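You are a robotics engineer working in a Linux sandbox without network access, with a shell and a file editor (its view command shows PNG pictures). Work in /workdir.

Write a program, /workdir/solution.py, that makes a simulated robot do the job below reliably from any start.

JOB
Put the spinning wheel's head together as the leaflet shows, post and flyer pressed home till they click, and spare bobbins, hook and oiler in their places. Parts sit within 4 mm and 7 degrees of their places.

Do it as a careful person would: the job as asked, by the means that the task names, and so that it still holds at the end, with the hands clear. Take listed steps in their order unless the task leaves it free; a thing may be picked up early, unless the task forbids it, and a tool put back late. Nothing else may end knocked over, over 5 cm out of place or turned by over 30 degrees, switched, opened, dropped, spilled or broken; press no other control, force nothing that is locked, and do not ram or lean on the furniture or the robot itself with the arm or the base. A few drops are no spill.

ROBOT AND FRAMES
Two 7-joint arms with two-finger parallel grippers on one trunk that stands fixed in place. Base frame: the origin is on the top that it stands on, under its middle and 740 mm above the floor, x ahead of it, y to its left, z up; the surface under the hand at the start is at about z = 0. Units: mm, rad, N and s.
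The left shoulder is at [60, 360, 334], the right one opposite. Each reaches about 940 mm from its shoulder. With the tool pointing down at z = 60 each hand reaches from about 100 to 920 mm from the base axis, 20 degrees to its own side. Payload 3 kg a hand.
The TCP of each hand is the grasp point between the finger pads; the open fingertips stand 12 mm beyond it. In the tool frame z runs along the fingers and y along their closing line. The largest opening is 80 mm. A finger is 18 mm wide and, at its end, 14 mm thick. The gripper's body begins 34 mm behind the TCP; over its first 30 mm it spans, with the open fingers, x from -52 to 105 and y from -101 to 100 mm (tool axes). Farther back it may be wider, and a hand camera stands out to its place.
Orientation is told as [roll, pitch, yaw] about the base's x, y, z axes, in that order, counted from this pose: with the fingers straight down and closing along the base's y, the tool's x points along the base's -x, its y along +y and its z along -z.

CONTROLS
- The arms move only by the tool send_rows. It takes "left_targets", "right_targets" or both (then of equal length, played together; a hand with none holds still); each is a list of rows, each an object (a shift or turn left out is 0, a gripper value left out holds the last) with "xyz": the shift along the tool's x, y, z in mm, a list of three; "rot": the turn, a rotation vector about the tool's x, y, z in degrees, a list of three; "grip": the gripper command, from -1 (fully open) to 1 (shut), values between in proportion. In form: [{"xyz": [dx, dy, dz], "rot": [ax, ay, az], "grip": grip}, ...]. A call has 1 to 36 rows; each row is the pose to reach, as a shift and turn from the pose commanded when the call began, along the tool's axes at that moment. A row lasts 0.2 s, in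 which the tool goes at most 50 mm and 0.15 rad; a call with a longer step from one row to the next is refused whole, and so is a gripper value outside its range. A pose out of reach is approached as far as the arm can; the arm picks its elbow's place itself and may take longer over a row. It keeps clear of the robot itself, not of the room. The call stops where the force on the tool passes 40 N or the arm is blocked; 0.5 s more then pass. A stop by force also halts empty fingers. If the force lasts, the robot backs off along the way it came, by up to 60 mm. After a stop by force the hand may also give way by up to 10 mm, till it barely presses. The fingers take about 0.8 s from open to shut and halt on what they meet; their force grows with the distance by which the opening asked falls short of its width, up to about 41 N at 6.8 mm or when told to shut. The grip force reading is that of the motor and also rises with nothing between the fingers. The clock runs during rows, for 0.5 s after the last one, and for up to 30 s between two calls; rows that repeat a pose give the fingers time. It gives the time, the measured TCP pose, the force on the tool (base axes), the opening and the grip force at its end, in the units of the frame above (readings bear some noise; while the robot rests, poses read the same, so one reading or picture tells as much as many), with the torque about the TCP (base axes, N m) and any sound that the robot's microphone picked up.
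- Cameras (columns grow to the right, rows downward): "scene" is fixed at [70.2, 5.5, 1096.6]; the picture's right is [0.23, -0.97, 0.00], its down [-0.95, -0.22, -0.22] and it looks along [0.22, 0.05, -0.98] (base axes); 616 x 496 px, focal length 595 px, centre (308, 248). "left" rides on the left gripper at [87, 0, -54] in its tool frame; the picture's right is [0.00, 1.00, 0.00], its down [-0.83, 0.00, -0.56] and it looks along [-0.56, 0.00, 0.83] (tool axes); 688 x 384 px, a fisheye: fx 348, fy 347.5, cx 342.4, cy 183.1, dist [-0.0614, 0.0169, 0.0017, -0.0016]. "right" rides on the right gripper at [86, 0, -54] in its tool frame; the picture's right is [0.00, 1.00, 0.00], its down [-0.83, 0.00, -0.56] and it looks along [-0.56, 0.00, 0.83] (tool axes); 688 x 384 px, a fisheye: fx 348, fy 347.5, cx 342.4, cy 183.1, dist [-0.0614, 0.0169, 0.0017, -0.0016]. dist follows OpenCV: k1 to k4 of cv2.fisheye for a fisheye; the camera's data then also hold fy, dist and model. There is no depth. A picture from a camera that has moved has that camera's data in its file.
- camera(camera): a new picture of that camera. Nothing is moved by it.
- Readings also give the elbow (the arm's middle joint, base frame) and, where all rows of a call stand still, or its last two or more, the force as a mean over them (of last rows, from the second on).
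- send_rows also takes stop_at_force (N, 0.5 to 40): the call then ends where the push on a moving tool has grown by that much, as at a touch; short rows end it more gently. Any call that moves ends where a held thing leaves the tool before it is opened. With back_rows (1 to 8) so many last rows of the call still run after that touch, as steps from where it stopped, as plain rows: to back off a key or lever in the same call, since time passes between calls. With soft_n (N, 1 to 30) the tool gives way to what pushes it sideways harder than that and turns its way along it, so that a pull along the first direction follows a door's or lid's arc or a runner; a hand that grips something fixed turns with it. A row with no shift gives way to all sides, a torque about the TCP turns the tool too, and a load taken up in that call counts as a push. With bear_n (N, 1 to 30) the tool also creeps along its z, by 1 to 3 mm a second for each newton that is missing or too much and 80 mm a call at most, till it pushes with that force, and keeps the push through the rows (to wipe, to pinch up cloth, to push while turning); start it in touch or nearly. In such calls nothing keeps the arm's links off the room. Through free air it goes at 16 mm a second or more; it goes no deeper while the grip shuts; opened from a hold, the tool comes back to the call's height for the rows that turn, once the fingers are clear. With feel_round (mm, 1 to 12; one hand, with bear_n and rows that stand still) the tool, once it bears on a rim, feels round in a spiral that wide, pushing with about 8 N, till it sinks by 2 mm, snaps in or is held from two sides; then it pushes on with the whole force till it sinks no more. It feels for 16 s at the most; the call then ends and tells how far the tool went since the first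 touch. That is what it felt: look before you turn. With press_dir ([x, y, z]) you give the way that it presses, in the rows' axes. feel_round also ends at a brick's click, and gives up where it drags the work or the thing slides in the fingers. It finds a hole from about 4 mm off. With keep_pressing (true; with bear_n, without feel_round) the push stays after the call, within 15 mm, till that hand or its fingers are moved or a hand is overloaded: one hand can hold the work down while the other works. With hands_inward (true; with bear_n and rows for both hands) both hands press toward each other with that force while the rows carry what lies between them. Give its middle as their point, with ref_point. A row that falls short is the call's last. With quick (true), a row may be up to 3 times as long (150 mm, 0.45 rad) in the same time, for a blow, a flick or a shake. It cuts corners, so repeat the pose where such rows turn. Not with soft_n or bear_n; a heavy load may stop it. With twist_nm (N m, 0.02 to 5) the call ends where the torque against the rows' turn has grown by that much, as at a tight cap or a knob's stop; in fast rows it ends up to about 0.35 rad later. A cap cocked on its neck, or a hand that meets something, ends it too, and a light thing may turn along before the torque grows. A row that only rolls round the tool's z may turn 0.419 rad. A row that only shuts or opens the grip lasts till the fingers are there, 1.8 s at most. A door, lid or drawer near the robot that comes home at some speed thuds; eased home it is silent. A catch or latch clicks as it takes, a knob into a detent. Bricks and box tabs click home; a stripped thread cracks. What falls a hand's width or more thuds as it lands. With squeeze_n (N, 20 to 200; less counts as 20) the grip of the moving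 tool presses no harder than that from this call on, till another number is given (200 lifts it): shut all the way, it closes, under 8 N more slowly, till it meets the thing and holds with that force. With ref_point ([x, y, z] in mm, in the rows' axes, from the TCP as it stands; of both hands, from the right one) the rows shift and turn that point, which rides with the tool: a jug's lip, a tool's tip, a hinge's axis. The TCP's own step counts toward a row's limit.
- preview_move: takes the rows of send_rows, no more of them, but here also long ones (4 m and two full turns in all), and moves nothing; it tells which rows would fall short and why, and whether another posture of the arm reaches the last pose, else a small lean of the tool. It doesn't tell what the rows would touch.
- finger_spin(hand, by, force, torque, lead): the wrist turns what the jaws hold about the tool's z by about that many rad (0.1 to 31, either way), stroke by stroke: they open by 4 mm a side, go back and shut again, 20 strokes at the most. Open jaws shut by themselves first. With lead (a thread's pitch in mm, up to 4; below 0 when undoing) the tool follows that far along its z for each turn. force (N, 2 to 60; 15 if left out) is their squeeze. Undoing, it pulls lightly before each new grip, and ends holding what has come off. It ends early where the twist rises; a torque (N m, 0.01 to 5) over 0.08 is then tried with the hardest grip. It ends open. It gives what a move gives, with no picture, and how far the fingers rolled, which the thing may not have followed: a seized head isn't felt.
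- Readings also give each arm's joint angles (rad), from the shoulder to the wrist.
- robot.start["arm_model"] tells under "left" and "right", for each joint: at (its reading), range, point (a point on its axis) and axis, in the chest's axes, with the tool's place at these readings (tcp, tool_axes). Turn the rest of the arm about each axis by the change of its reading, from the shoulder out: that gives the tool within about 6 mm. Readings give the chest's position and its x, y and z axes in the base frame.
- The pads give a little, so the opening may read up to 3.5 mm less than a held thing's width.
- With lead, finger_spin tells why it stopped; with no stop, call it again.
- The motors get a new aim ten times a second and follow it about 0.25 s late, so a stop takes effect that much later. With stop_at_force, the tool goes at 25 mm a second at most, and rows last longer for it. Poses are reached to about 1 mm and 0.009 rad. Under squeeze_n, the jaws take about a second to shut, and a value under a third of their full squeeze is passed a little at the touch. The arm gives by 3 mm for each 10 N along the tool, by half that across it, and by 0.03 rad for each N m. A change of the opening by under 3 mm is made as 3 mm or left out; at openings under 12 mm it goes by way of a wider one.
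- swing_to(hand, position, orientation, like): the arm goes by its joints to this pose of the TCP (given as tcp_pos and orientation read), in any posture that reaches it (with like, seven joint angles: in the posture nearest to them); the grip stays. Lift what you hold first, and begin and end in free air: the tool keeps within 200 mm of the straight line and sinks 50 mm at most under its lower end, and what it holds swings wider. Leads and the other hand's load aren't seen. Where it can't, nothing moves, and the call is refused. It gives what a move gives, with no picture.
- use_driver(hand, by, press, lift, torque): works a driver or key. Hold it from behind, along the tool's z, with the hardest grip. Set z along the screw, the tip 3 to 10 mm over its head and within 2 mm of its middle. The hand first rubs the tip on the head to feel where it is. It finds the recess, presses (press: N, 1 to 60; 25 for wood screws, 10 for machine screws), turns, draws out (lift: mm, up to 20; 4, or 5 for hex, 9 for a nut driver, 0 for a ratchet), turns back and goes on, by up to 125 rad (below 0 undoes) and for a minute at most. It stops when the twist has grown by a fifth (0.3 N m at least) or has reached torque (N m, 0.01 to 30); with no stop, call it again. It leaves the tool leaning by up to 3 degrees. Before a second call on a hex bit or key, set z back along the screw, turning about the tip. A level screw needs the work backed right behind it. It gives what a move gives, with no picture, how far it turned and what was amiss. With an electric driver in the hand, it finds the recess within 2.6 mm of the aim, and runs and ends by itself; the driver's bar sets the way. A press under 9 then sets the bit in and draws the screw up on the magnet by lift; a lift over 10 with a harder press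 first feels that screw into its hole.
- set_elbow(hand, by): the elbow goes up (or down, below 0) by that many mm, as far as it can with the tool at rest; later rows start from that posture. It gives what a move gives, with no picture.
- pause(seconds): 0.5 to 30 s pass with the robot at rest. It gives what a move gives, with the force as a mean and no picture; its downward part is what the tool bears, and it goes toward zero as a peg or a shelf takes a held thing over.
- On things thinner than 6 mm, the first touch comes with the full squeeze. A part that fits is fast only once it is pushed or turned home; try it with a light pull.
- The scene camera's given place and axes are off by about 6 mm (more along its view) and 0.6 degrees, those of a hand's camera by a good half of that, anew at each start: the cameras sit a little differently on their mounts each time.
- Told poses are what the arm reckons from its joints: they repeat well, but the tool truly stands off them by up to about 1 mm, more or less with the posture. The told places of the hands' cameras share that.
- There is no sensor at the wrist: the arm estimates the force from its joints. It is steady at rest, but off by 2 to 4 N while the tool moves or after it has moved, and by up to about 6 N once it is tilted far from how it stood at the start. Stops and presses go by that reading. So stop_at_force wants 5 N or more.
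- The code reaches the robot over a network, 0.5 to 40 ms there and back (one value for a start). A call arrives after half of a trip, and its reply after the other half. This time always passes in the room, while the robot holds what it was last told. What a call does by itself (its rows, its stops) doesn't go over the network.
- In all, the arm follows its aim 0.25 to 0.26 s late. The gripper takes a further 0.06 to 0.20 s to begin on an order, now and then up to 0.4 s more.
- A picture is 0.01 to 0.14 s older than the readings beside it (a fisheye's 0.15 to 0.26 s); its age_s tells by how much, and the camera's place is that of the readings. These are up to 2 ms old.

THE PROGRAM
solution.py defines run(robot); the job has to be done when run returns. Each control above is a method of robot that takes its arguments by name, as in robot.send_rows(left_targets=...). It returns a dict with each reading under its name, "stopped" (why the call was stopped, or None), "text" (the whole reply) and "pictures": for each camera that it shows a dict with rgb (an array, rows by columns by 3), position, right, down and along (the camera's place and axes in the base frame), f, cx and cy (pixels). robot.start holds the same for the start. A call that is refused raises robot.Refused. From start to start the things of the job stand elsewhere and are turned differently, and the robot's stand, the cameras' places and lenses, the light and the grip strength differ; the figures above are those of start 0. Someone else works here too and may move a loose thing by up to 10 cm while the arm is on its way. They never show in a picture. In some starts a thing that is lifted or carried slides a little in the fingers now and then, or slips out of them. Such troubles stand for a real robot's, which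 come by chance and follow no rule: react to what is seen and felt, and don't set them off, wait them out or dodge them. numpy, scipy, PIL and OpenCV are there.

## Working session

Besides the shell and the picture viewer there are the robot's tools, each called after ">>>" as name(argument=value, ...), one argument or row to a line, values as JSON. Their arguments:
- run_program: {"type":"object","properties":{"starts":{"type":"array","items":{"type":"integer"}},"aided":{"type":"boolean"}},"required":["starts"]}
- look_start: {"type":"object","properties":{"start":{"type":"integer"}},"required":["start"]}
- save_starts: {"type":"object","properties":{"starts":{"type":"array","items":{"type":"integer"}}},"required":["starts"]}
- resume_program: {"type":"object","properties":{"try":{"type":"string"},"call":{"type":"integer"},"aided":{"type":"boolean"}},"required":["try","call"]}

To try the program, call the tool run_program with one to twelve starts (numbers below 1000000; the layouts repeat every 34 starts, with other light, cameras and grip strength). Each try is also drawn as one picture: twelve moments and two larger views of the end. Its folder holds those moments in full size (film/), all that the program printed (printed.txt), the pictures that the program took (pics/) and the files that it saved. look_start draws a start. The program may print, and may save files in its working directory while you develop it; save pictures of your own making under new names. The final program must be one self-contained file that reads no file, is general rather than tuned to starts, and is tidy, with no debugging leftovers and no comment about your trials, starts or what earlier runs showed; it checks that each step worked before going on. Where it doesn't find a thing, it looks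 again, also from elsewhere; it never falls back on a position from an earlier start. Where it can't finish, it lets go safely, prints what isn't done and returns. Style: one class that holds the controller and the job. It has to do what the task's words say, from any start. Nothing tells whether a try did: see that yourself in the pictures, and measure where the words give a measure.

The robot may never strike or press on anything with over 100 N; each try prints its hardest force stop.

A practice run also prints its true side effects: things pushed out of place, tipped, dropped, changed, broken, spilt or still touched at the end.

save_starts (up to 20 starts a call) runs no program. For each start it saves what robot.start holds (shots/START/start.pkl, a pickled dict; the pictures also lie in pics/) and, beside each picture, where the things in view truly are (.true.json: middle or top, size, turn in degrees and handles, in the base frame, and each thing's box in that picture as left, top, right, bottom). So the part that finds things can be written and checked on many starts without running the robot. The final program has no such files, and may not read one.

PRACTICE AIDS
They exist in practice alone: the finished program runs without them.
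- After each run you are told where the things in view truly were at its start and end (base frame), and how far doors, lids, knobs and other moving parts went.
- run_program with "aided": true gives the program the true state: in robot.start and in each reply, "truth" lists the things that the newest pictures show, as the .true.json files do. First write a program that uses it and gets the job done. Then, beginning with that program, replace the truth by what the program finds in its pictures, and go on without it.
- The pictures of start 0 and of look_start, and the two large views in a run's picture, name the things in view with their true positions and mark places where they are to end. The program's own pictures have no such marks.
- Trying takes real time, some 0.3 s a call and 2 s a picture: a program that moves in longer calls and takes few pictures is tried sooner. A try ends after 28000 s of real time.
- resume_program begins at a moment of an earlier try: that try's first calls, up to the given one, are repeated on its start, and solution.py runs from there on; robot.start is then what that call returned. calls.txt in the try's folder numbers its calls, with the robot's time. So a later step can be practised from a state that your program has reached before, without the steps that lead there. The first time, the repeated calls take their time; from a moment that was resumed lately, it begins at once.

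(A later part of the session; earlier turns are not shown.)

```bash
cd /workdir/my; cat src/7_handle.py
```

```text
    # ------------------------------------------------------------ planning

    def place_of(self, name):
        return self.at['base'] @ PLACES[name]

    def tilt_costs(self, tools):
        tilt = angle(tools[:, :3, 2], -Z)
        return np.where(tilt < 100, (tilt / 70) ** 2, np.inf)

    def pick_paths(self, name, hold, poses):
        """For each pose of a part the tool's paths to it and their costs; the fourth pose of a path grips it."""
        turns = PARTS[name].turns
        turns = np.vstack([turns, FLIP @ turns]) if name in REVERSIBLE else turns
        tools = (poses[:, None] @ turns @ (hold.pose if hold.askew is None else hold.askew)).reshape(-1, 4, 4)
        return np.stack([tools @ shift(z=-back) for back in (55, 35, 15, 0)] + [shift(z=45) @ tools], 1), self.tilt_costs(tools)

    def pick_stations(self, arm, name, hold):
        return self.stations(arm, *self.pick_paths(name, hold, self.at[name][None]), self.tool_balls(opening(hold)), self.obstacles(), 0.3)

    def place_stations(self, arm, name, hold):
        """Stations from which a part can be put in its place; at the fifth pose of their paths it is let go."""
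        places = self.place_of(name) @ PARTS[name].turns
        tools = [places @ short_of(name, mm) @ hold.pose for mm in np.linspace(PARTS[name].entry + LEAD_IN, hold.early, 5)]
        paths = np.stack(tools + [tools[-1] @ shift(z=-away) for away in (20, 50)], 1)
        return self.stations(arm, paths, self.tilt_costs(paths[:, 0]), self.tool_balls(hold.width + 8), self.obstacles([name]), 0.3)

    def push_stations(self, arm, face, way, without, partner=RESTING):
        """Stations from which shut fingertips push the middle of a face `way` mm along its z."""
        tips = np.vstack([ANY_ROLL @ turn(Y, side * tilt) @ shift(9 * side, 0, -12) for tilt in (10, 30, 50, 70, 85) for side in (1, -1)])
        paths = np.stack([shift(z=45) @ face @ shift(z=-20) @ tips] + [face @ shift(z=z) @ tips for z in np.linspace(-20, way, 4)], 1)
        return self.stations(arm, paths, 0.3 * self.tilt_costs(paths[:, 0]), self.tool_balls(0), self.obstacles(without), 3, partner)

    def whorl_stations(self, arm, partner=RESTING):
        """Stations from which a hand pushes the spindle home and keeps it there."""
        out = max(-spot(inverse(self.place_of('spindle')) @ self.at['spindle'])[2], 0)
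        return self.push_stations(arm, self.place_of('spindle') @ shift(z=-WHORL - out), out, ['spindle'], partner)

    def backings(self, station):
        """Stations from which the other hand backs the spindle while a part is threaded on from this one."""
        return self.whorl_stations(self.other(station.arm), station.joints[[0, 4, 6]])

    def placings(self, name, grasps):
        """For grasps (cost, arm, hold), the ways to put a part in its place, the best first."""
        def crossing(arm):
            return 3 * max(-self.at['base'][1, 0] * np.sign(arm.shoulder[1]), 0) if name in THREADED else 0

        way_in = np.array([self.place_of(name) @ short_of(name, mm) for mm in np.linspace(0, PARTS[name].entry + LEAD_IN, 8)])
        balls = fill(MODELS[name].solids, 9)
        if clearance(self.obstacles([name, *self.group('base')]), carry(way_in, balls[:, :3]), balls[:, 3]).min() < 1:
            return
        found = [(cost + station.cost + crossing(arm), hold, station) for cost, arm, hold in grasps if hold.early is not None
                 for station in islice(self.place_stations(arm, name, hold), 6 if name in THREADED else 3)]
        unbacked = []
        for _, hold, station in sorted(found, key=lambda way: way[0])[:48]:
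            if name not in THREADED or next(self.backings(station), None):
                yield hold, station
            elif name != 'flyer':
                unbacked.append((hold, station))
        yield from unbacked

    def grasps(self, name):
        """The hands and holds that can take a part, each with its cost."""
        picks = [(next(self.pick_stations(arm, name, hold), None), hold) for arm in self.arms.values() for hold in PARTS[name].holds]
        return [(pick.cost + hold.cost, pick.arm, hold) for pick, hold in picks if pick]

    def fitting_grasps(self, name):
        """The hands and holds with which a part can be put in its place, wherever it lies now."""
        for hold in PARTS[name].holds:
            for arm in self.arms.values():
                for _, station in islice(self.placings(name, [(0, arm, hold)]), 1):
                    yield hold.cost + station.cost, arm, hold

    def free_poses(self, name, fall):
        """Some poses with room about them in which to let a part go, on the bare table, the base or a board; without a fall, steady ones."""
        others = self.obstacles([name], room=ROOM[1:])
        grid = chart(((120, 640), (max(self.top[1][0] + 100, -600), min(self.top[1][1] - 100, 650))), 20).reshape(-1, 2)
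        grid = np.c_[grid, np.zeros(len(grid))]
        grid = grid[distances(others, grid + 15 * Z).min(1) > 45]
        spots = list(grid[self.random.permutation(len(grid))[:60]])
        spots += [spot(self.at[carrier], point) for carrier, points in CLEARINGS.items() if carrier in self.at for point in 3 * points]
        poses, balls = [], fill(MODELS[name].solids)
        for tilt, roll in sorted({*RESTS[name], (0, 0)}) if fall == FALLS[-1] else RESTS[name]:
            if fall or tilt in STEADY.get(name, (tilt,)):
                rest = resting(MODELS[name], tilt, roll)
                poses += [shift(*point) @ turn(Z, self.random.uniform(0, 360)) @ rest for point in spots]
        poses = np.array(poses)
        return shift(z=fall) @ poses[clearance(others, carry(shift(z=14) @ poses, balls[:, :3]), balls[:, 3]) > 12]

    def detour(self, name, grasps, wanted, fall, clear_of=None):
        """A grasp and a resting pose by way of which a part can be taken anew with one of the wanted grasps."""
        if not grasps:
            raise NoPlan(f'no hand can take the {name}')
        poses, solids, before = self.free_poses(name, fall), self.obstacles([name]), self.at.get(name)
        if clear_of is not None:
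            poses = poses[np.linalg.norm(spot(poses) - clear_of, axis=1) > 200]
        grasps = [(cost, arm, hold._replace(askew=None), hold) for cost, arm, hold in sorted(grasps, key=lambda grasp: grasp[0])[:12]]

        def costs(cost, arm, hold, *_):
            paths, tilts = self.pick_paths(name, hold, poses)
            return cost + self.screen(arm, paths[:, [0, 3]], tilts, self.tool_balls(opening(hold)), solids, 0.3).reshape(len(poses), -1).min(1)

        def best(options, table, i):
            for k in np.argsort(table[:, i])[:3]:
                if np.isfinite(table[k, i]) and next(self.pick_stations(options[k][1], name, options[k][2]), None):
                    return options[k]

        put, get = (np.array([costs(*grasp) for grasp in options]).reshape(-1, len(poses)) for options in (grasps, wanted))
        total = put.min(0) + (get.min(0) if wanted else 0) - 0.3 * np.log1p(np.isfinite(get).sum(0))
        try:
            for i in np.argsort(total)[:min(np.isfinite(total).sum(), 30)]:
                self.at[name] = poses[i]
                grasp = best(grasps, put, i)
                if grasp and (not wanted or best(wanted, get, i)):
                    return grasp[1], grasp[3], poses[i]
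        finally:
            self.forget(name)
            if before is not None:
                self.at[name] = before
        raise NoPlan(f'there is nowhere to set the {name} down')

    def better_base(self, name, grasps):
        """A pose near by to which the base can slide, and in which a part can be put in its place."""
        def awkward(T):
            return max(np.linalg.norm(spot(T) - spot(self.first_base)).round(), 40), -distances(TRUNK, spot(T @ PLACES[name])[None]).min()

        now, balls = self.at['base'], fill(MODELS['base'].solids, 9)
        others = self.obstacles(self.group('base'), room=ROOM[1:])
        snug = min(clearance(others, carry(now[None], balls[:, :3]), balls[:, 3])[0] - 1, 6)
        poses = [shift(*way) @ self.first_base @ turn(Z, yaw) for far in (20, 40, 65, 90) for yaw in (0, 11, -11, 22, -22)
                 for way in far * ANY_ROLL[::3, :3, 0]]
        try:
            for T in sorted(poses, key=awkward):
                slide = np.array([between(now, T, share) for share in (0.25, 0.5, 0.75, 1)])
                if clearance(others, carry(slide, balls[:, :3]), balls[:, 3]).min() > snug:
                    self.move('base', T)
                    if any(self.placings(name, grasps) if grasps else self.fitting_grasps(name)):
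                        return T
        finally:
            self.move('base', now)
        raise NoPlan(f'no hand can bring the {name} to its place')

    def blockers(self, name):
        """The loose parts close to a part, each with the grasps that the part would allow without it."""
        for other in PARTS:
            if other in self.at and other != name and other not in self.group('base'):
                if np.linalg.norm(spot(self.at[other]) - spot(self.at[name])) < 170:
                    pose = self.at.pop(other)
                    grasps = self.grasps(name)
                    self.at[other] = pose
                    yield other, grasps
```

```bash
cd /workdir/my; cat src/8_do.py
```

```text
    # ------------------------------------------------------------ taking and setting down

    def refit(self, name, views):
        """Match the base or a board anew; it counts as shifted only if that matches better."""
        pose, model = levelled(self.at[name]), self.model_of(name)
        still, shifted = (sought(self.group(name), model, pose, (far, far, 0.2, 0.05, 0.05, far / 2.5), pose) for far in (0.6, 5))
        self.fit([still], views, (3.5, 2, 1.5))
        self.fit([shifted], views, (16, 10, 6, 3.5, 2, 1.5))
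        item = shifted if shifted.support > 1.12 * still.support + 0.04 and shifted.count > 60 else still
        if item.count > 60 and item.support < SEEN:
            return False
        self.move(name, item.pose)
        return True

    def track_base(self, views):
        """Match the base anew; if it is no longer about where it was, look for it."""
        if not self.refit('base', views):
            self.draw_back()
            self.locate('base')
            raise Setback('the base had moved')

    def match_held(self, arm, views, sideways):
        """The best match of a held part; only a view from the side shows how it has slid or turned between the fingers."""
        end_on = abs(arm.grip[:3, 2] @ unit(spot(CAMERA_MOUNT))) > 0.93
        slide, lean = (3, 4) if sideways else (1.2, 0.02 if end_on else 1.2)
        sag, items = -unit(arm.tool[2, :3] * (1, 0, 1)), []
        for slid, turned in product((0, 5, 10), (0, 4, -4, 9, -9, 16, -16, 25, -25)):
            pose = shift(*slid * sag) @ turn(Y, turned) @ arm.grip
            items.append(sought([arm.load], MODELS[arm.load], pose, (slide, 0.4, slide, 0.5, lean, 0.5), np.eye(4), arm.hand))
            self.fit(items[-1:], views, (10, 6, 3.5, 2, 1.5))
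            if not sideways or items[0].evidence > 0.65:
                break
        return max(items, key=lambda item: item.evidence * (1.1 if item is items[0] else 1))

    def watch(self, arm):
        """Views from a hand, and from the other one if it stands by."""
        other = self.other(arm)
        return [self.snap(each.hand) for each in ((arm, other) if other.watching or other.way_out else (arm,))]

    def take_aim(self, arm):
        """Match a held part and the base about its way in, each against the other; tell whether the part matched well."""
        name, views = arm.load, self.watch(arm)
        self.track_base(views)
        match, parts, pairs = self.match_held(arm, views, self.other(arm).watching), GOES_ON.get(name, []), []
        for offset in [(0, 0), *2.2 * ANY_ROLL[::4, :2, 0]]:
            pose = levelled(self.at['base']) @ shift(*offset)
            base = sought(['base', *parts], self.model_of('base', parts), pose, (2, 2, 0.6, 0.1, 0.1, 0.3), pose @ shift(*mouth(name)))
            base.focus = mouth(name)
            pairs.append((copy(match), base))
            self.fit(pairs[-1], views, (6, 4, 3, 2, 1.5))
        held, base = max(pairs, key=lambda pair: (pair[0].evidence + pair[1].evidence) * (1.05 if pair is pairs[0] else 1))
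        if base.support > SEEN:
            self.move('base', base.pose)
        if held.support > SEEN:
            arm.grip = held.pose
        slip = untwist(arm.grip @ arm.hold.pose)
        if np.linalg.norm(slip[:3]) > 7 or np.degrees(np.linalg.norm(slip[3:])) > 8:
            arm.hold = arm.hold._replace(pose=inverse(arm.grip))
            raise Setback(f'the {name} has shifted in the fingers')
        return held.support > 1.3 * SEEN

    def recheck(self, name, view):
        """Match a part anew from close by; if it is not there, look for its board or for itself."""
        board, before = self.on.get(name, (None,))[0], self.at[name]
        if not board or self.refit(board, [view]):
            item = sought([name], MODELS[name], self.at[name], (3, 3, 0.5, 0.7, 0.7, 3), shift(*spot(self.at[name])))
            self.fit([item], [view], (4, 2.5, 1.5) if board else (9, 6, 3.5, 2, 1.5))
            if item.support > SEEN:
                self.at[name] = item.pose
            if item.evidence > SEEN:
                return
        if board:
            self.locate(board)
        if not board or np.linalg.norm(spot(self.at[name]) - spot(before)) < 4:
            self.locate(name)
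        raise Setback(f'the {name} had moved')

    def take(self, arm, name, hold):
        path, before = self.reach(self.pick_stations(arm, name, hold), width=opening(hold)).path, self.at[name]
        self.recheck(name, self.snap(arm.hand))
        path = self.at[name] @ inverse(before) @ path
        arm.aim, arm.way_out = arm.tool, [path[0]]
        self.send(arm, path[1:3])
        arm.aim = arm.tool
        self.send(arm, [path[3]], stop_at_force=10)
        miss = spot(inverse(arm.tool) @ path[3])
        if np.linalg.norm(miss) > 3:
            self.give_up_grip(arm, name, f'the fingers met something beside the {name}')
        self.jaws(arm, 0, squeeze_n=PARTS[name].squeeze)
        if not -4 < arm.width - hold.width < (2 if hold.askew is None else 14):
            self.jaws(arm, opening(hold))
            self.give_up_grip(arm, name, f'the fingers did not close on the {name}')
        miss = spot(inverse(arm.tool) @ path[3])
        arm.load, arm.hold, arm.grip = name, hold._replace(askew=None), shift(miss[0], 0, miss[2]) @ inverse(hold.pose)
        self.on.pop(name, None)
        self.forget(name)
        arm.way_out = [path[4]]
        self.withdraw(arm)
        if arm.width > hold.width + 2:
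            self.jaws(arm, 0, squeeze_n=PARTS[name].squeeze)
        if arm.width > hold.width + 2:
            self.send(arm, [path[3]], stop_at_force=8)
            self.let_go(arm, 25)
            self.give_up_grip(arm, name, f'the {name} sat askew in the fingers')

    def give_up_grip(self, arm, name, reason):
        """Draw back from a part that the fingers missed, and see how it lies now."""
        self.withdraw(arm)
        if name not in self.on:
            self.locate(name)
        raise Setback(reason)

    def withdraw(self, arm):
        way, arm.way_out = arm.way_out, []
        if way and self.send(arm, way):
            raise Setback(f'the {arm.hand} hand was stopped as it drew back')

    def let_go(self, arm, clear):
        name, arm.load = arm.load, None
        self.jaws(arm, min(arm.hold.width + clear, 80))
        self.at[name] = arm.tool @ arm.grip
        arm.way_out = [arm.aim @ shift(z=-50)]

    def set_down(self, arm, pose, fall):
        """Put what a hand holds down in a pose, from which it may fall a little."""
        name, self.at[arm.load] = arm.load, pose
        stations = list(islice(self.pick_stations(arm, name, arm.hold), 4))
        self.forget(name)
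        path = self.reach(station._replace(path=station.path[[4, 3]], joints=station.joints[[4, 3]]) for station in stations).path
        arm.way_out = [path[0]]
        self.send(arm, [shift(z=14) @ path[1]])
        self.send(arm, [shift(z=-1.5) @ path[1]], step=2, stop_at_force=6)
        self.let_go(arm, 14)
        self.at[name] = shift(z=-fall) @ path[1] @ inverse(arm.hold.pose)
        self.withdraw(arm)
        self.recheck(name, self.snap(arm.hand))

    def drag(self, name, handle, holds, pose):
        """Grip a thing by a handle and draw it to another pose without lifting it."""
        change, ways = pose @ inverse(self.at[name]), []
        for hold in holds:
            tools = self.at[handle] @ PARTS[handle].turns @ hold.pose
            paths = np.stack([tools @ shift(z=-55), tools @ shift(z=-20), tools], 1)
            for arm in self.arms.values():
                balls, others = self.tool_balls(opening(hold)), self.obstacles(self.group(name))
                for station in islice(self.stations(arm, paths, self.tilt_costs(tools), balls, self.obstacles(), 0.3), 3):
                    onward = change @ station.path[::-1]
                    way = follow(arm, station.joints[-1], onward)
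                    if way is not None and self.at_ease(arm, way, others, RESTING):
                        ways.append(station._replace(index=hold))
        station = self.reach(sorted(ways, key=lambda station: station.cost), width=opening(holds[0]))
        arm, before = station.arm, self.at['base']
        self.track_base([self.snap(arm.hand)])
        path = self.at['base'] @ inverse(before) @ station.path
        arm.aim, arm.way_out = arm.tool, [path[0]]
        if self.send(arm, path[1:], stop_at_force=12):
            raise Setback(f'the fingers met something beside the {handle}')
        self.jaws(arm, 0, squeeze_n=200)
        gripped = arm.width > station.index.width - 4
        if gripped:
            self.send(arm, [pose @ inverse(self.at[name]) @ path[2]], step=6, stop_at_force=20)
            self.move(name, arm.tool @ inverse(path[2]) @ self.at[name])
        self.jaws(arm, opening(station.index))
        arm.way_out = [arm.aim @ shift(z=-55)]
        self.withdraw(arm)
        if not gripped:
            raise Setback(f'the fingers did not close on the {handle}')

    def move_aside(self, name, grasps, wanted, fall=0, clear_of=None):
        """Set a part down elsewhere, taking it first unless it is in a hand."""
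        arm, hold, pose = self.detour(name, grasps, wanted, fall, clear_of)
        if not arm.load:
            self.take(arm, name, hold)
        self.set_down(arm, pose, fall)

    def make_way(self, name, grasps):
        """Change something so that a part can be brought to its place: move a part in the way, the part itself or the base."""
        def clear_away(other, fall=0):
            self.move_aside(other, self.grasps(other), list(self.fitting_grasps(other)), fall, spot(self.at[name]))

        def shift_base(grasps):
            if 'post' not in self.group('base'):
                raise NoPlan(f'no hand can bring the {name} to its place')
            self.drag('base', 'post', POST_HANDLES, self.better_base(name, grasps))

        wanted = list(self.fitting_grasps(name))
        if not wanted:
            return shift_base(None)
        blockers = [(other, freed) for other, freed in self.blockers(name) if len(freed) > len(grasps)]
        remedies = [partial(clear_away, other) for other, freed in blockers if any(self.placings(name, freed))]
        remedies += [partial(self.move_aside, name, grasps, wanted)] + [partial(clear_away, other) for other, _ in blockers]
        remedies += [partial(self.move_aside, name, grasps, wanted, FALLS[1])] + [partial(shift_base, grasps)] * bool(grasps)
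        remedies += [partial(self.move_aside, name, grasps, [], fall) for fall in FALLS]
        self.first_that_works(remedies, f'no hand can take the {name}')

    def first_that_works(self, steps, complaint):
        for step in steps:
            with suppress(NoPlan):
                return step()
        raise NoPlan(complaint)

    def lay_aside(self, arm):
        """Set down what a hand holds, if possible so that it can be taken anew for its place."""
        if arm.load:
            steps = [partial(self.move_aside, arm.load, [(0, arm, arm.hold)], wanted, fall)
                     for fall in FALLS for wanted in (list(self.fitting_grasps(arm.load)), [])]
            self.first_that_works(steps, f'there is nowhere to set the {arm.load} down')

    def fetch(self, name):
        """Get a part into a hand in such a way that it can be put in its place."""
        for _ in range(4):
            grasps = self.grasps(name)
            for hold, station in islice(self.placings(name, grasps), 1):
                self.take(station.arm, name, hold)
                return station.arm
            self.make_way(name, grasps)
        raise Setback(f'there is no way to bring the {name} to its place')

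    # ------------------------------------------------------------ putting in place

    def back_spindle(self, stations, beside):
        """Push the spindle home with shut fingertips and leave them there."""
        station = self.reach(stations, beside, 0)
        arm = station.arm
        arm.way_out = [station.path[1], station.path[0]]
        self.send(arm, [station.path[1]])
        self.send(arm, [station.path[-1]], step=6)
        self.on['spindle'] = 'base', PLACES['spindle']
        self.move('base', self.at['base'])

    def observe(self, station):
        """Bring the other hand to where it sees a held part and its way in from the side, if it can get there."""
        arm, other = station.arm, self.other(station.arm)
        part, goal, heights = arm.tool @ arm.grip, spot(self.at['base'], mouth(arm.load)), fill(MODELS[arm.load].solids)[:, 2]
        points = np.vstack([carry(part, np.linspace(heights.min() * Z, heights.max() * Z, 6)),
                            np.linspace(spot(part, PARTS[arm.load].tip * Z), goal, 5)[:-1]])
        side = arm.tool[:3, 1] * np.sign(arm.tool[:3, 1] @ (other.shoulder - goal)) + 0.6 * Z
        for distance in (210, 350):
            with suppress(Setback):
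                self.reach(self.viewpoints([other], points, distance, facing=side, partner=station.joints[[0, 4, 6]], beside=arm), True)
                other.watching = True
                return

    def sight(self, station, wary):
        """Take aim; when wary, or when the part does not look as it should, with the other hand watching."""
        arm, other = station.arm, self.other(station.arm)
        if wary or not self.take_aim(arm):
            if not other.watching and not other.way_out:
                self.observe(station)
            self.take_aim(arm)

    def enter(self, arm, roll, offsets):
        """Feel a held part's tip into its hole or onto its pin; give the pose in which it will be home, or None."""
        name, entry = arm.load, PARTS[arm.load].entry
        for offset in offsets:
            goal = self.place_of(name) @ roll @ shift(*offset)
            before, within = (goal @ short_of(name, mm) @ inverse(arm.grip) for mm in (entry + 4, entry - 8))
            if not self.send(arm, [before], stop_at_force=12):
                self.send(arm, [within], step=2, stop_at_force=7)
            went = np.linalg.norm(spot(arm.tool) - spot(within)) < 3
            if went and name in ON_AXLE:
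                place = self.place_of(name)
                self.track_base(self.watch(arm))
                went = abs(spot(inverse(place) @ self.place_of(name))[2]) < 3
            if went:
                return goal
            self.send(arm, [before])
        return None

    def press_home(self, arm, way, most, backer=None):
        """Push on in short steps until the part clicks; a hand that backs it pushes back."""
        for _ in range(16):
            if self.clicked or -arm.force @ way > most or self.send(arm, [shift(*1.5 * way) @ arm.aim]):
                break
            if backer and not self.clicked and -arm.force @ way > 4:
                self.send(backer, [shift(*-way) @ backer.aim])
        if not self.clicked:
            raise Setback(f'the {arm.load} did not click')

    def ease_off(self, arm, way):
        """Take the push off a part."""
        for _ in range(3):
            if -arm.force @ way > 4:
                self.send(arm, [shift(*0.3 * (arm.force @ way) * way) @ arm.aim])

    def share_end_play(self, arm, way):
        """Pull the flyer lightly till the whorl bears on the post, then leave the spindle's end play on both sides of it."""
        self.send(arm, [shift(*-5.5 * way) @ arm.tool], step=2)
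        self.withdraw(self.other(arm))
        self.send(arm, [shift(*2.7 * way) @ arm.aim])

    def line_up(self, arm):
        """Bring a held part before its place and aim it, with the other hand behind the spindle if it is to go on that."""
        name, self.other(arm).watching = arm.load, False
        station = self.reach(station for _, station in self.placings(name, [(0, arm, arm.hold)]))
        if name not in THREADED or self.setbacks:
            self.sight(station, self.setbacks or name in ('post', 'spindle'))
        if name in THREADED:
            try:
                self.back_spindle(self.backings(station), True)
            except NoPlan:
                if name == 'flyer':
                    self.park(arm)
                    self.back_spindle(self.backings(station), True)
                    self.reach([station], beside=True)
            self.take_aim(arm)
        return station

    def find_way_in(self, arm, station):
        """Go by sight, then by feel, until the tip of a held part is in; give the pose in which the part will be home."""
        name = arm.load
        for attempt, offsets in enumerate(PROBES):
            if attempt:
                self.sight(station, True)
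            if name in ON_AXLE and not self.other(arm).way_out:
                offsets = self.random.permutation(offsets)[:1]
            arm.aim, arm.way_out = arm.tool, [station.path[0]]
            goal = self.enter(arm, PARTS[name].turns[station.index], offsets)
            if goal is not None:
                return goal
        raise Setback(f'the {name} did not find its way in')

    def put(self, arm):
        """Bring the part in a hand to its place and let it go there."""
        name, hold, other = arm.load, arm.hold, self.other(arm)
        station = self.line_up(arm)
        self.clicked = False
        goal = self.find_way_in(arm, station)
        way, on_axle = -short_of(name, 1)[2, 3] * goal[:3, 2], name in ON_AXLE
        end = goal @ short_of(name, hold.early) @ inverse(arm.grip)
        self.send(arm, [end if hold.early or on_axle else shift(*2 * way) @ end], step=4, stop_at_force=9)
        if name == 'post':
            self.press_home(arm, way, 34)
        elif name == 'flyer':
            self.press_home(arm, way, 28, other)
            self.share_end_play(arm, way)
        elif (spot(end) - spot(arm.tool)) @ way > 4:
            raise Setback(f'the {name} stuck on its way in')
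        self.withdraw(other)
        if not on_axle:
            self.ease_off(arm, way)
        self.let_go(arm, 8)
        self.withdraw(arm)
        for part in THREADED[:THREADED.index(name)] if name in THREADED else ():
            if spot(inverse(PLACES[part]) @ self.on[part][1])[2] > hold.early:
                self.on[part] = 'base', PLACES[part] @ short_of(part, hold.early)
        self.on[name] = 'base', PLACES[name] @ short_of(name, hold.early * on_axle)
        self.move('base', self.at['base'])

    def in_place(self, name, view):
        """Whether a view shows a part in its place."""
        if not self.refit('base', [view]):
            return False
        item = sought([name], MODELS[name], self.at[name], (0.5, 0.5, 3, 1, 1, 0.1), self.at[name])
        self.fit([item], [view], (5, 3, 2, 1.5))
        return item.support > SEEN and abs(spot(inverse(self.at[name]) @ item.pose)[2]) < 4

    def confirm(self, name, arm):
        """Make sure that a part is where it was put, looking again from elsewhere if need be."""
        views = [self.snap(arm.hand)]
        for _ in range(2):
            if self.in_place(name, views[-1]):
                return
            with suppress(Setback):
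                views.append(self.look(self.points_of(name), 200, views, without=[name]))
        if not self.in_place(name, views[-1]):
            self.locate('base')
            self.locate(name)
            if not self.has_arrived(name):
                raise Setback(f'the {name} did not stay in its place')

    def has_arrived(self, name):
        """Whether a part that was looked for is in its place, or so far along the axle that it can be pushed home."""
        off = inverse(self.place_of(name)) @ self.at[name]
        short = short_of(name, 1)[2, 3] * off[2, 3]
        allowed = PARTS[name].entry - 12 if name in ON_AXLE else 4
        if np.hypot(*off[:2, 3]) < 4 and angle(off[:3, 2], Z) < 7 and -4 < short < allowed:
            if self.clicked or name not in ('post', 'flyer'):
                self.on[name] = 'base', PLACES[name] @ short_of(name, max(short, 0) * (name in ON_AXLE))
        return name in self.group('base')

    def assemble(self, name):
        """Put a part in its place, going on from whatever a setback has left."""
        for arm in self.arms.values():
            if arm.load and (arm.load != name or not any(self.placings(name, [(0, arm, arm.hold)]))):
                self.lay_aside(arm)
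            elif self.setbacks % 3 == 2:
                with suppress(NoPlan):
                    self.lay_aside(arm)
        holders = {arm.load: arm for arm in self.arms.values()}
        for part in PARTS:
            if part not in self.at and part not in holders:
                self.locate(part)
        if name in holders or not self.has_arrived(name):
            arm = holders.get(name) or self.fetch(name)
            self.put(arm)
            self.confirm(name, arm)

    def seat_spindle(self):
        """If the spindle stands out, push it home by its whorl, or else draw it home by its tip."""
        if spot(inverse(PLACES['spindle']) @ self.on['spindle'][1])[2] < -1:
            try:
                self.back_spindle(merge(*(self.whorl_stations(arm) for arm in self.arms.values()), key=lambda s: s.cost), False)
                self.draw_back()
            except NoPlan:
                self.drag('spindle', 'spindle', SHAFT_HANDLES, self.place_of('spindle'))
                self.on['spindle'] = 'base', PLACES['spindle']

    # ------------------------------------------------------------ the whole job

    def draw_back(self):
        for arm in self.arms.values():
            with suppress(Setback):
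                self.withdraw(arm)

    def see_to(self, name):
        """Put one part in its place; after a setback try again."""
        for self.setbacks in range(9):
            try:
                if name not in self.group('base'):
                    self.assemble(name)
                if 'spindle' in self.group('base'):
                    self.seat_spindle()
                return
            except (Setback, self.robot.Refused) as trouble:
                print(f'Setback with the {name}: {trouble}.')
                self.draw_back()
        raise Setback(f'the {name} could not be put in its place')

    def work(self):
        try:
            self.survey()
            self.first_base = self.at['base']
            for name in PARTS:
                self.see_to(name)
        except (Setback, self.robot.Refused) as trouble:
            print(f'Stopped: {trouble}.')
        for step, arm in product((self.withdraw, self.lay_aside, self.make_room), self.arms.values()):
            with suppress(Setback, self.robot.Refused):
                step(arm)
        missing = [name for name in PARTS if name not in self.group('base')]
        print('Not done: ' + ', '.join(missing) + '.' if missing else 'The head is put together.')


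def run(robot):
    Job(robot).work()
```

```bash
cd /workdir/my; cat src/3_vision.py; cat log.py devjob.py ed.py
```

```text
# ---------------------------------------------------------------- pictures

Outline = namedtuple('Outline', 'points outward along run weight')

# A tint is the logarithm of green over red and of blue over green, less that of the table.
# Each stuff has a range from matt to shiny, and a tolerance.
TABLE_TINT = -0.46, -0.87
TINTS = {'table': ((-0.04, -0.25), (0.03, 0.1), 0.03), 'beech': ((0.11, 0.2), (0.2, 0.4), 0.035),
         'mahogany': ((-0.35, 0.05), (-0.08, 0.6), 0.06), 'red': ((-1.3, 0.65), (-0.55, 0.45), 0.13),
         'green': ((1.05, -0.2), (0.7, 0.1), 0.13), 'blue': ((0.45, 0.75), (0.7, 1.05), 0.08),
         'yellow': ((0.12, -0.4), (0.21, -0.05), 0.045), 'brass': ((0.02, -0.3), (0.2, 0.0), 0.05),
         'steel': ((0.22, 0.45), (0.42, 0.8), 0.06), 'black': ((0.15, 0.35), (0.3, 0.7), 0.06),
         'paper': ((0.35, 0.68), (0.42, 0.83), 0.06)}


def sought(names, model, pose, sigma, axes, hand=None):
    """A model to be matched, and how many mm and degrees it may be off along some axes; if held, in the tool's frame."""
    return SimpleNamespace(names=names, model=model, pose=pose, hand=hand, axes=axes, focus=None,
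                           sigma=np.r_[sigma[:3], np.radians(sigma[3:])])


def read_picture(picture):
    """A picture with its lens and its told pose."""
    left, _, right = np.linalg.svd(np.array([picture['right'], picture['down'], picture['along']], float).T)
    told = shift(*picture['position'])
    told[:3, :3] = left @ right
    return SimpleNamespace(
        rgb=picture['rgb'], image=cv2.GaussianBlur(picture['rgb'].astype(np.float32), (0, 0), 0.7), told=told,
        focal=np.array([picture['f'], picture.get('fy', picture['f'])]),
        centre=np.array([picture['cx'], picture['cy']], float),
        lens=np.array(picture['dist']) if picture.get('model') == 'fisheye' else None)


def tints(rgb):
    return np.diff(np.log(cv2.GaussianBlur(rgb.astype(np.float32), (0, 0), 1.0) + 8), axis=2)


def table_tint(rgb):
    """The tint of the table, which is the most common one near its usual value."""
    values, tint = tints(rgb)[::4, ::4].reshape(-1, 2), np.array(TABLE_TINT)
    for width in (0.07, 0.05, 0.04, 0.03, 0.03, 0.03):
        weights = np.exp(-0.5 * np.sum(((values - tint) / (width, 3 * width)) ** 2, 1)) + 1e-9
        tint = np.average(values, 0, weights)
    return tint.astype(np.float32)


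def likeness(tint, stuff):
    """From 0 to 1, how much tints look like a stuff."""
    matt, shiny, tolerance = TINTS[stuff]
    scale = np.float32([tolerance, 3 * tolerance])
    off, way = (tint - np.float32(matt)) / scale, np.float32(np.subtract(shiny, matt)) / scale
    off = off - np.clip(off @ way / (way @ way), 0, 1)[..., None] * way
    return np.exp(-0.5 * np.sum(off * off, -1))


def bend(lens, theta):
    t2 = theta * theta
    return theta * (1 + t2 * (lens[0] + t2 * (lens[1] + t2 * (lens[2] + t2 * lens[3]))))


def project(view, seen):
    """Pixels of points that are given in the camera's axes."""
    r = np.hypot(seen[..., 0], seen[..., 1]) + 1e-9
    if view.lens is None:
        scale = 1 / np.maximum(seen[..., 2], 1e-3)
    else:
        scale = bend(view.lens, np.minimum(np.arctan2(r, seen[..., 2]), 1.4)) / r
    return seen[..., :2] * scale[..., None] * view.focal + view.centre


def in_picture(view, pixels, border=3):
    rows, columns = view.image.shape[:2]
    inside = (pixels > border).all(-1) & (pixels[..., 0] < columns - 1 - border) & (pixels[..., 1] < rows - 1 - border)
    if view.lens is not None:
        inside &= np.linalg.norm(pixels - view.centre, axis=-1) < 345 - border
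    return inside


def sample(image, pixels):
    """Values of an image at any array of pixel positions."""
    flat = pixels.reshape(-1, 2).astype(np.float32)
    padded = np.zeros(((len(flat) // 1024 + 1) * 1024, 2), np.float32)
    padded[:len(flat)] = flat
    values = cv2.remap(image, padded.reshape(-1, 1024, 2), None, cv2.INTER_LINEAR, borderMode=cv2.BORDER_REPLICATE)
    return values.reshape(len(padded), -1)[:len(flat)].reshape(pixels.shape[:-1] + image.shape[2:])


def perimeter(half, is_round, corner, step):
    """Runs of points and outward normals round a circle or a rectangle."""
    def arc(centre, radius, start, sweep):
        count = max(int(radius * sweep / step), 4)
        a = start + (np.arange(count) + 0.5) * sweep / count
        normals = np.c_[np.cos(a), np.sin(a), np.zeros(count)]
        return centre + radius * normals, normals

    if is_round:
        return [arc(np.zeros(3), half[0], 0, 2 * np.pi)]
    runs = []
    for quarter, (normal, side) in enumerate(((X, Y), (Y, -X), (-X, -Y), (-Y, X))):
        reach, length = np.abs(normal[:2]) @ half[:2], np.abs(side[:2]) @ half[:2] - max(corner, 1)
        s = np.linspace(-length, length, max(int(2 * length / step), 3))[:, None]
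        runs.append((normal * reach + s * side, np.tile(normal, (len(s), 1))))
        if corner:
            runs.append(arc(normal * (reach - corner) + side * length, corner, quarter * np.pi / 2, np.pi / 2))
    return runs


def outline(model, eye, step):
    """Points along the edges that a model shows to an eye, both in the model's frame."""
    runs = []

    def edge(at, e, points, first, second, fillet, is_hole=False):
        along = np.cross(first, second)
        sight = e - points
        facing = (np.sum(first * sight, 1) > 0).astype(int) + (np.sum(second * sight, 1) > 0)
        outward = unit(np.cross(along, sight))
        outward *= np.where(np.sum(outward * (first + second), 1) < 0, -1, 1)[:, None]
        bulge = np.where((facing == 2)[:, None], unit(first + second), outward)
        weight = np.where(facing == 0, 0, np.where((facing == 1) | is_hole, 1, 0.4))
        if is_hole:
            weight = weight * (e[2] > 0)
        keep(at, points + fillet * (bulge - first - second), outward, along, weight)

    def keep(at, points, outward, along, weight):
        runs.append((carry(at, points), outward @ at[:3, :3].T, along @ at[:3, :3].T,
                     np.full(len(points), len(runs)), weight))

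    for s in model.solids:
        e = spot(inverse(s.pose), eye)
        for end in (-1, 1):
            half = np.array([s.top, s.top]) if s.round and end > 0 else s.half
            for points, normals in perimeter(half, s.round, s.corner, step):
                edge(s.pose, e, points + end * s.half[2] * Z, np.tile(end * Z, (len(points), 1)), normals, s.fillet)
        length = max(s.half[2] - s.fillet - 0.5, 0.5)
        z = np.linspace(-length, length, max(int(2 * length / step), 3))[:, None]
        ones = np.ones_like(z)
        if s.round:
            slope, middle = (s.top - s.half[0]) / (2 * s.half[2]), (s.top + s.half[0]) / 2
            ratio = (middle + slope * e[2]) / max(np.hypot(e[0], e[1]), 1e-6)
            for a in np.arctan2(e[1], e[0]) + np.array([-1, 1]) * np.arccos(ratio) if abs(ratio) < 1 else ():
                radial = np.array([np.cos(a), np.sin(a), 0])
                keep(s.pose, (middle + slope * z) * radial + z * Z, ones * unit(radial - slope * Z),
                     ones * unit(Z + slope * radial), ones[:, 0])
        elif not s.corner:
            for a, b in ((1, 1), (1, -1), (-1, 1), (-1, -1)):
                edge(s.pose, e, s.half * (a, b, 0) + z * Z, ones * a * X, ones * b * Y, s.fillet)
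    for rim in model.rims:
        e = spot(inverse(rim.pose), eye)
        for points, normals in perimeter(rim.half, rim.round, 0, step):
            edge(rim.pose, e, points, np.tile(Z, (len(points), 1)), -normals, 0, True)
    whole = Outline(*(np.concatenate(column) for column in zip(*runs)))
    return Outline(*(column[whole.weight > 0] for column in whole))


def drawn(view, seen, outward, along):
    """Pixels and unit normals of an outline that is given in the camera's axes."""
    pixels = project(view, seen)
    tangent = project(view, seen + 0.1 * along) - pixels
    normals = unit(np.stack([tangent[..., 1], -tangent[..., 0]], -1))
    side = np.sum(normals * (project(view, seen + 0.1 * outward) - pixels), -1)
    return pixels, normals * np.where(side < 0, -1, 1)[..., None]


def edge_profiles(view, pixels, normals, run, reach):
    """Contrast across each outline point, every half pixel; a change of hue counts more than one of light."""
    offsets = np.arange(-reach - 1.5, reach + 1.6, 0.5)
    colours = sample(view.image, pixels[:, None] + offsets[:, None] * normals[:, None])
    total, count = colours.copy(), np.ones((len(run), 1, 1), np.float32)
    for k in (1, 2, 3):
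        linked = ((run[k:] == run[:-k]) & (np.linalg.norm(pixels[k:] - pixels[:-k], axis=1) < 3 * k))[:, None, None]
        total[k:] += linked * colours[:-k]
        total[:-k] += linked * colours[k:]
        count[k:] += linked
        count[:-k] += linked
    colours = total / count
    change, mean = (colours[:, 4:] - colours[:, :-4]), colours.mean(1, keepdims=True)
    light = np.sum(change * unit(mean), -1)
    hue = np.maximum(np.sum(change ** 2, -1) - light ** 2, 0)
    return offsets[2:-2], np.sqrt(light ** 2 + 5 * hue) / (np.linalg.norm(mean, axis=-1) + 40)


def nearest_edges(view, pixels, normals, run, reach):
    """How far along its normal each outline point is from an edge in the picture, and how clear that edge is."""
    offsets, contrast = edge_profiles(view, pixels, normals, run, reach)
    before, here, after = contrast[:, :-2], contrast[:, 1:-1], contrast[:, 2:]
    offsets = offsets[1:-1]
    clear = np.where((here >= before) & (here > after), here ** 2 / (here ** 2 + 0.07 ** 2), 0)
    best = np.argmax(clear * np.exp(-0.7 * (offsets / reach) ** 2), 1)
    rows = np.arange(len(best))
    a, b, c = before[rows, best], here[rows, best], after[rows, best]
    return offsets[best] + 0.25 * (a - c) / np.minimum(a - 2 * b + c, -1e-6) * (clear[rows, best] > 0), clear[rows, best]


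def silhouettes(view, eye, placed):
    """The pixels that some solids cover, each list of them at its pose."""
    mask = np.zeros(view.image.shape[:2], np.uint8)
    for T, solids in placed:
        for s in solids:
            ring = np.vstack([points for points, _ in perimeter(s.half, s.round, 0, s.half[:2].max() / 4)])
            seen = carry(inverse(eye) @ T @ s.pose, np.vstack([ring + z * s.half[2] * Z for z in np.linspace(-1, 1, 5)]))
            seen = seen[seen[:, 2] > 0.2 * np.linalg.norm(seen, axis=1)]
            if len(seen):
                cv2.fillConvexPoly(mask, cv2.convexHull(project(view, seen).round().astype(np.int32)), 1)
    return cv2.dilate(mask, np.ones((3, 3))) > 0


def template(model, T, cell):
    """Points just within a resting model and just beside it, by stuff and height; those beside it weigh against."""
    solids = pack([(T, model.solids)])
    reach = np.abs(solids.axes) @ solids.half[..., None]
    low, high = (solids.centre - reach[..., 0]).min(0), (solids.centre + reach[..., 0]).max(0)
    flat = np.stack(np.meshgrid(*(np.arange(low[i] - 4 * cell, high[i] + 4 * cell, cell / 2) for i in (0, 1))), -1).reshape(-1, 2)
    heights = np.arange(high[2] - 3, 0, -max(high[2] / 7, 8)) if high[2] > 8 else [high[2] / 2]
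    stuffs = np.array([s.stuff for s in model.solids])
    layers, covered = [], np.zeros(len(flat), bool)
    for z in heights:
        gaps = distances(solids, np.c_[flat, np.full(len(flat), z)])
        for stuff in np.unique(stuffs):
            gap = gaps[:, stuffs == stuff].min(1)
            within, beside = (gap < 0.5) & ~covered, (gap > 0.7 * cell) & (gap < 3 * cell) & ~covered
            if within.any() and beside.any():
                share = np.sqrt(within.sum())
                weights = share * (within / within.sum() - beside / beside.sum())
                layers.append((stuff, z, flat[within | beside], weights[within | beside]))
        covered |= gaps.min(1) < -3
    total = sum(weights[weights > 0].sum() for *_, weights in layers)
    return [(stuff, z, points, weights / total) for stuff, z, points, weights in layers]


def chart(area, cell):
    """The x and y of a grid over an area."""
    return np.dstack(np.meshgrid(*(np.arange(*span, cell, dtype=np.float32) for span in area), indexing='ij'))


def around(points, margin):
    """The area about some points."""
    return tuple(zip(points.min(0)[:2] - margin - 20, points.max(0)[:2] + margin + 20))
"""dev subclass with step logging"""
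from devjob import *
import functools, traceback
TRUE={'base':'spinning head base','post':'bearing post','spindle':'whorl spindle','washer':'leather washer','empty bobbin':'empty bobbin','flyer':'wooden flyer','knob':'tension knob','inner pin':'steel bobbin pin','outer pin':'steel bobbin pin','red bobbin':'red wool bobbin','green bobbin':'green wool bobbin','oiler':'yellow oiler','hook':'blue threading hook','spindle board':'spindle parts board','bobbin board':'bobbin board'}
MID={'base':15,'post':52.5,'spindle':61,'flyer':-20,'knob':2,'hook':54,'oiler':40,'spindle board':25,'bobbin board':18}
def f1(v): return '('+' '.join('%.1f'%x for x in np.ravel(v))+')'
def d6(T): return f1(untwist(T)*(1,1,1,57.3,57.3,57.3))
class Log(Dev):
    def __init__(s,robot):
        s.dbg_found=[]; s.depth=0; s.truth={}; s.calls=0
        s.out=open('log.txt','w') if type(robot).__name__!='Fake' else sys.stdout
        import sol
        def tell(*a):
            s.say('>>>',*a)
            if s.out is not sys.stdout: print('%.0f'%s.reply.get('clock',0),*a,flush=True)
        sol.print=tell
        super().__init__(robot)
    def say(s,*a):
        print('%5.0f #%d v%d'%(s.reply.get('clock',0),sum(v[0] for v in s.robot.t.values()),len(s.views)-1),' '*s.depth,*a,flush=True,file=s.out)
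    def snap(s,camera):
        n=len(s.robot.truths); v=super().snap(camera); v.truth=s.robot.truths[-1] if len(s.robot.truths)>n else []; v.on=dict(s.on); v.keep_out=list(s.keep_out); return v
    def err(s,name,T=None):
        """belief minus truth from the last views"""
        T=s.at.get(name) if T is None else T
        if T is None: return ''
        p=spot(T,(0,0,MID.get(name,0)))
        for v in s.views[::-1][:3]:
            c=[t for t in v.truth if t['name']==TRUE[name]]
            if c:
                t=min(c,key=lambda t:np.linalg.norm(p-t['centre']))
                return 'err%s tilt %d'%(f1(p-t['centre']),t['tilt'])+(' dyaw %.1f'%((np.degrees(np.arctan2(T[1,0],T[0,0]))-t['yaw']+180)%360-180) if name not in PARTS else '')
        return ''
    def note(s,reply):
        if reply.get('stopped') or reply.get('heard'):
            s.reply=reply; s.say('   !',str(reply.get('stopped'))[:150],reply.get('heard') or '','F',f1(reply['left_wrist_force']),f1(reply['right_wrist_force']))
        super().note(reply)
    def fit(s,items,views,*a,**k):
        old=[i.pose for i in items]; super().fit(items,views,*a,**k)
        s.its+=items
        if not s.quiet:
            for i,o in zip(items,old): s.say('fit',i.names[0],d6(inverse(i.axes)@i.pose@inverse(o)@i.axes),'sup %.2f n %d'%(i.support,i.count),s.err(i.names[0],s.arms[i.hand].tool@i.pose if i.hand else i.pose))
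    quiet=False; its=[]
    def refit(s,name,views):
        s.quiet=True; s.its=[]; o=s.at[name]
        try: r=super().refit(name,views)
        finally: s.quiet=s.aiming
        if s.aiming and r and s.at[name] is s.its[0].pose: return r
        s.say('refit',name,r,*['%s sup %.2f n %d%s'%(f1((untwist(i.pose@inverse(o)@shift(*spot(o)))-np.r_[spot(o),0,0,0])[[0,1,5]]*(1,1,57.3)),i.support,i.count,'*'*(i.pose is s.at[name])) for i in s.its],s.err(name)); return r
    def find(s,name,views,*a):
        s.quiet=True; t=time.process_time()
        try: r=super().find(name,views,*a)
        finally: s.quiet=False
        s.say('find',name,len(views),*(['%.2f'%r[0].rating,'raised'*int(r[0].raised),f1(spot(r[0].pose)),s.err(name,r[0].pose)] if r else []),' '.join('%.2f'%i.rating for i in r[1:4]),'%.0fs'%(time.process_time()-t)); return r
    def take(s,arm,name,hold):
        s.tag=name; s.say('TAKE',name,arm.hand,'hold',[h.pose is hold.pose for h in PARTS[name].holds].index(True),hold.askew is not None,f1(hold.pose[:3,3]),f1(hold.pose[:3,2]),hold.width,hold.early)
        super().take(arm,name,hold); s.say('took w %.1f'%arm.width,d6(arm.grip@hold.pose))
    def enter(s,arm,roll,offsets):
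        r=super().enter(arm,roll,offsets); s.say('enter',len(offsets),r is not None,'F',f1(arm.force)); return r
    def let_go(s,arm,clear):
        name=arm.load; s.say('let go',name,'F',f1(arm.force),'w %.1f'%arm.width,'rel',f1(spot(inverse(s.place_of(name))@arm.tool@arm.grip))); super().let_go(arm,clear)
    def take_aim(s,arm):
        g=arm.grip; b=s.at['base']; name=arm.load; s.quiet=True; s.its=[]; r=None; s.aiming=True
        try: r=super().take_aim(arm); return r
        finally:
            s.quiet=s.aiming=False; I=s.its[-14:]
            if len(I)==14 and arm.load:
                k=max(range(7),key=lambda k:(I[2*k].evidence+I[2*k+1].evidence)*(1 if k else 1.05))
                s.say('aim',name,r,'W'*s.other(arm).watching,'grip',d6(arm.grip@inverse(g)),'sup %.2f n %d'%(I[2*k].support,I[2*k].count),'base',k,f1(spot(s.at['base'],mouth(name))-spot(b,mouth(name))),'sup %.2f n %d'%(I[2*k+1].support,I[2*k+1].count),s.err(name,arm.tool@arm.grip),s.err('base'))
    aiming=False
    def in_place(s,name,views):
        r=super().in_place(name,views); s.say('in_place',name,r); return r
    def score(s):
        if not s.robot.truths or s.first_base is None: return
        n=len(s.views); s.setbacks=0; s.snap('scene')
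        with suppress(Setback): s.look(s.points_of('base')+60*Z,330,without=s.group('base'))
        T=[t for v in s.views[n:] for t in v.truth]; b=[t for t in T if t['name']==TRUE['base']][0]
        B=shift(*b['centre'][:2])@turn(Z,b['yaw']); out=[]
        for name in PARTS:
            c=[t for t in T if t['name']==TRUE[name]]
            if not c: out.append(name+' unseen'); continue
            p=spot(PLACES[name],(0,0,MID.get(name,0))); t=min(c,key=lambda t:np.linalg.norm(spot(inverse(B),t['centre'])-p)); e=spot(inverse(B),t['centre'])-p
            tilt=min(t['tilt']%90,-t['tilt']%90)
            if np.linalg.norm(e)>2.5 or tilt>3 or name in ON_AXLE: out.append('%s %s'%(name[:4],f1(e))+' tilt %d'%t['tilt']*(tilt>2))
        print('SCORE',out,'base moved %.0f'%np.linalg.norm(spot(B)-spot(s.first_base)),'t %.0f'%s.reply['clock'])
    def work(s):
        try: super().work(); s.score()
        except Exception: traceback.print_exc(file=sys.stdout)
        finally: s.save()
def traced(name):
    def f(s,*a,**k):
        s.say(name.upper(),*[getattr(x,'hand',x) if not isinstance(x,np.ndarray) else f1(spot(x) if x.shape==(4,4) else x) for x in a if isinstance(x,(str,SimpleNamespace,np.ndarray))]); s.depth+=1
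        try: return getattr(super(Log,s),name)(*a,**k)
        finally: s.depth-=1
    setattr(Log,name,f)
for n in ('locate','put','set_down','drag','back_spindle','observe','press_home','see_to','better_base','detour','make_way','lay_aside'): traced(n)
class Drop(Log):
    """lets parts fall while they are carried"""
    def __init__(s,robot,names=None):
        super().__init__(robot); import os,re
        m=re.search(r'start(\d+)',os.getcwd()); h=int(m.group(1)) if m else int(robot.start['pictures']['scene']['rgb'][::7,::7].sum())
        s.rng=np.random.default_rng(h); s.drops=names or list(PARTS)[h%4::4]; s.count=None; print('drops',s.drops,'cwd',os.getcwd()[-20:])
    def put(s,arm):
        if arm.load in s.drops: s.drops.remove(arm.load); s.count=int(s.rng.integers(0,3))
        try: super().put(arm)
        finally: s.count=None
    def drop(s,arm):
        s.count=None; s.say('DROP',arm.load,f1(spot(arm.tool)))
        s.robot.send_rows(**{arm.hand+'_targets':[{'grip':-1}]*2}); s.jaws(arm,0)
    def travel(s,arm,way):
        if s.count is not None and arm.load and way:
            for k,goal in enumerate(way):
                if k==min(s.count,len(way)-1):
                    super().travel(arm,[arm.joints+(goal-arm.joints)*s.rng.uniform(.2,1)]); s.drop(arm)
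                super().travel(arm,[goal])
        else: super().travel(arm,way)
"""dev subclass: truth-based world, logging"""
import sys; sys.path.insert(0,'/workdir/my')
from sol import *
import sol, pickle, time, json
np.set_printoptions(precision=2,suppress=True,linewidth=200)
ON_SB={'spindle':shift(1,-67.5,47)@ALONG_X@shift(z=-61.3),'hook':shift(-75,2.5,6),'inner pin':shift(0,77.5,65),'outer pin':shift(75,77.5,65)}
ON_BB={'washer':shift(-85,-66.7,25)@ALONG_X,'empty bobbin':shift(12.5,-65.5,45.7)@ALONG_X,'red bobbin':shift(70,2.6,62.5),'green bobbin':shift(70,77.6,62.5),'flyer':shift(-16.8,27.3,38)@ALONG_X}
def world_of(things,leaf=None):
    th={t['name']:t for t in things}; W={}
    def P(t,z=0): return shift(t['centre'][0],t['centre'][1],z)@turn(Z,t['yaw'])
    if 'spinning head base' in th: W['base']=P(th['spinning head base'])
    if 'spinning head leaflet' in th and leaf is not None: leaf+=easel(P(th['spinning head leaflet'])@shift(y=-96.5)@turn(Z,90),420)
    if 'spindle parts board' in th: W['spindle board']=P(th['spindle parts board'])
    elif 'blue threading hook' in th: W['spindle board']=P(th['blue threading hook'])@shift(75,-2)
    if 'bobbin board' in th: W['bobbin board']=P(th['bobbin board'])
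    elif 'red wool bobbin' in th: W['bobbin board']=P(th['red wool bobbin'])@shift(-70,-9)
    for b,on in (('spindle board',ON_SB),('bobbin board',ON_BB)):
        if b in W: W.update({n:W[b]@T for n,T in on.items()})
    if 'bearing post' in th:
        t=th['bearing post']; W['post']=P(t,18)@turn(Z,180)@ALONG_X@shift(z=-50.5) if t['tilt'] else P(t,24)
    if 'tension knob' in th:
        t=th['tension knob']; W['knob']=P(t,11)@ALONG_X@shift(z=-2) if t['tilt'] else P(t,18)
    if 'yellow oiler' in th: W['oiler']=P(th['yellow oiler'])
    return W
def layout(n,leaf=None):
    th=[]
    for c in ['scene','left','right']: th+=json.load(open(f'/workdir/shots/{n}/pics/000_{c}.true.json'))['things']
    return world_of(th,leaf)
class Timed:
    def __init__(s,r): s.truths=[]; s.r=r; s.t={}; s.start=r.start; s.Refused=r.Refused
    def __getattr__(s,n):
        def f(**k):
            t=time.time()
            try:
                r=getattr(s.r,n)(**k)
                if n=='camera' and 'truth' in r: s.truths.append(r['truth'])
                return r
            finally: a=s.t.setdefault(n,[0,0]); a[0]+=1; a[1]+=time.time()-t
        return f
class Dev(Job):
    def __init__(s,robot):
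        s.views=[]; s.t0=time.time(); s.tag=''
        super().__init__(Timed(robot))
    def snap(s,camera):
        v=super().snap(camera); v.tag=s.tag; v.at=dict(s.at); v.clock=s.reply['clock']; v.mount=dict(s.mount); s.views.append(v); return v
    def swing(s,arm,joints,halvings=2):
        if halvings==1 and not getattr(s,'told',None) is s.goal:
            s.told=s.goal; o=s.other(arm); way=np.linspace(arm.joints,s.goal,7)
            s.say('REFUSED',arm.hand,arm.joints.tolist(),np.round(s.goal,3).tolist(),o.joints.tolist(),ball_gaps(*s.hull(arm,link_poses(arm,way)),*s.hull(o,link_poses(o,o.joints))).round(),s.arm_gaps(arm,link_poses(arm,way),s.obstacles()).round())
        if halvings==2: s.goal=joints
        if halvings==0: s.say('  refused half')
        super().swing(arm,joints,halvings)
    def save(s):
        print('real',round(time.time()-s.t0),'cpu',round(time.process_time()),{k:(v[0],round(v[1])) for k,v in s.robot.t.items()})
        pickle.dump([{k:x for k,x in vars(v).items() if k not in('image','tint')} for v in s.views],open('views.pkl','wb'))
import re
def sub(f,a,b):
    f='/workdir/my/src/'+f; s=open(f).read(); assert s.count(a)==1,(f,a,s.count(a)); open(f,'w').write(s.replace(a,b))
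def method(f,name,new):
    """replace a method (up to the next def/section at the same indent)"""
    f='/workdir/my/src/'+f; s=open(f).read(); m=re.search(r'^( *)def %s\('%name,s,re.M); assert m,name
    ind=m.group(1); n=re.compile(r'^(?:%s(?:def |# ---)|[^ \n])'%ind,re.M).search(s,s.index('\n',m.end())+1)
    end=n.start() if n else len(s); old=s[m.start():end]; tail=old[len(old.rstrip('\n')):]
    open(f,'w').write(s[:m.start()]+(new.strip('\n')+tail if new.strip() else '')+s[end:])
```

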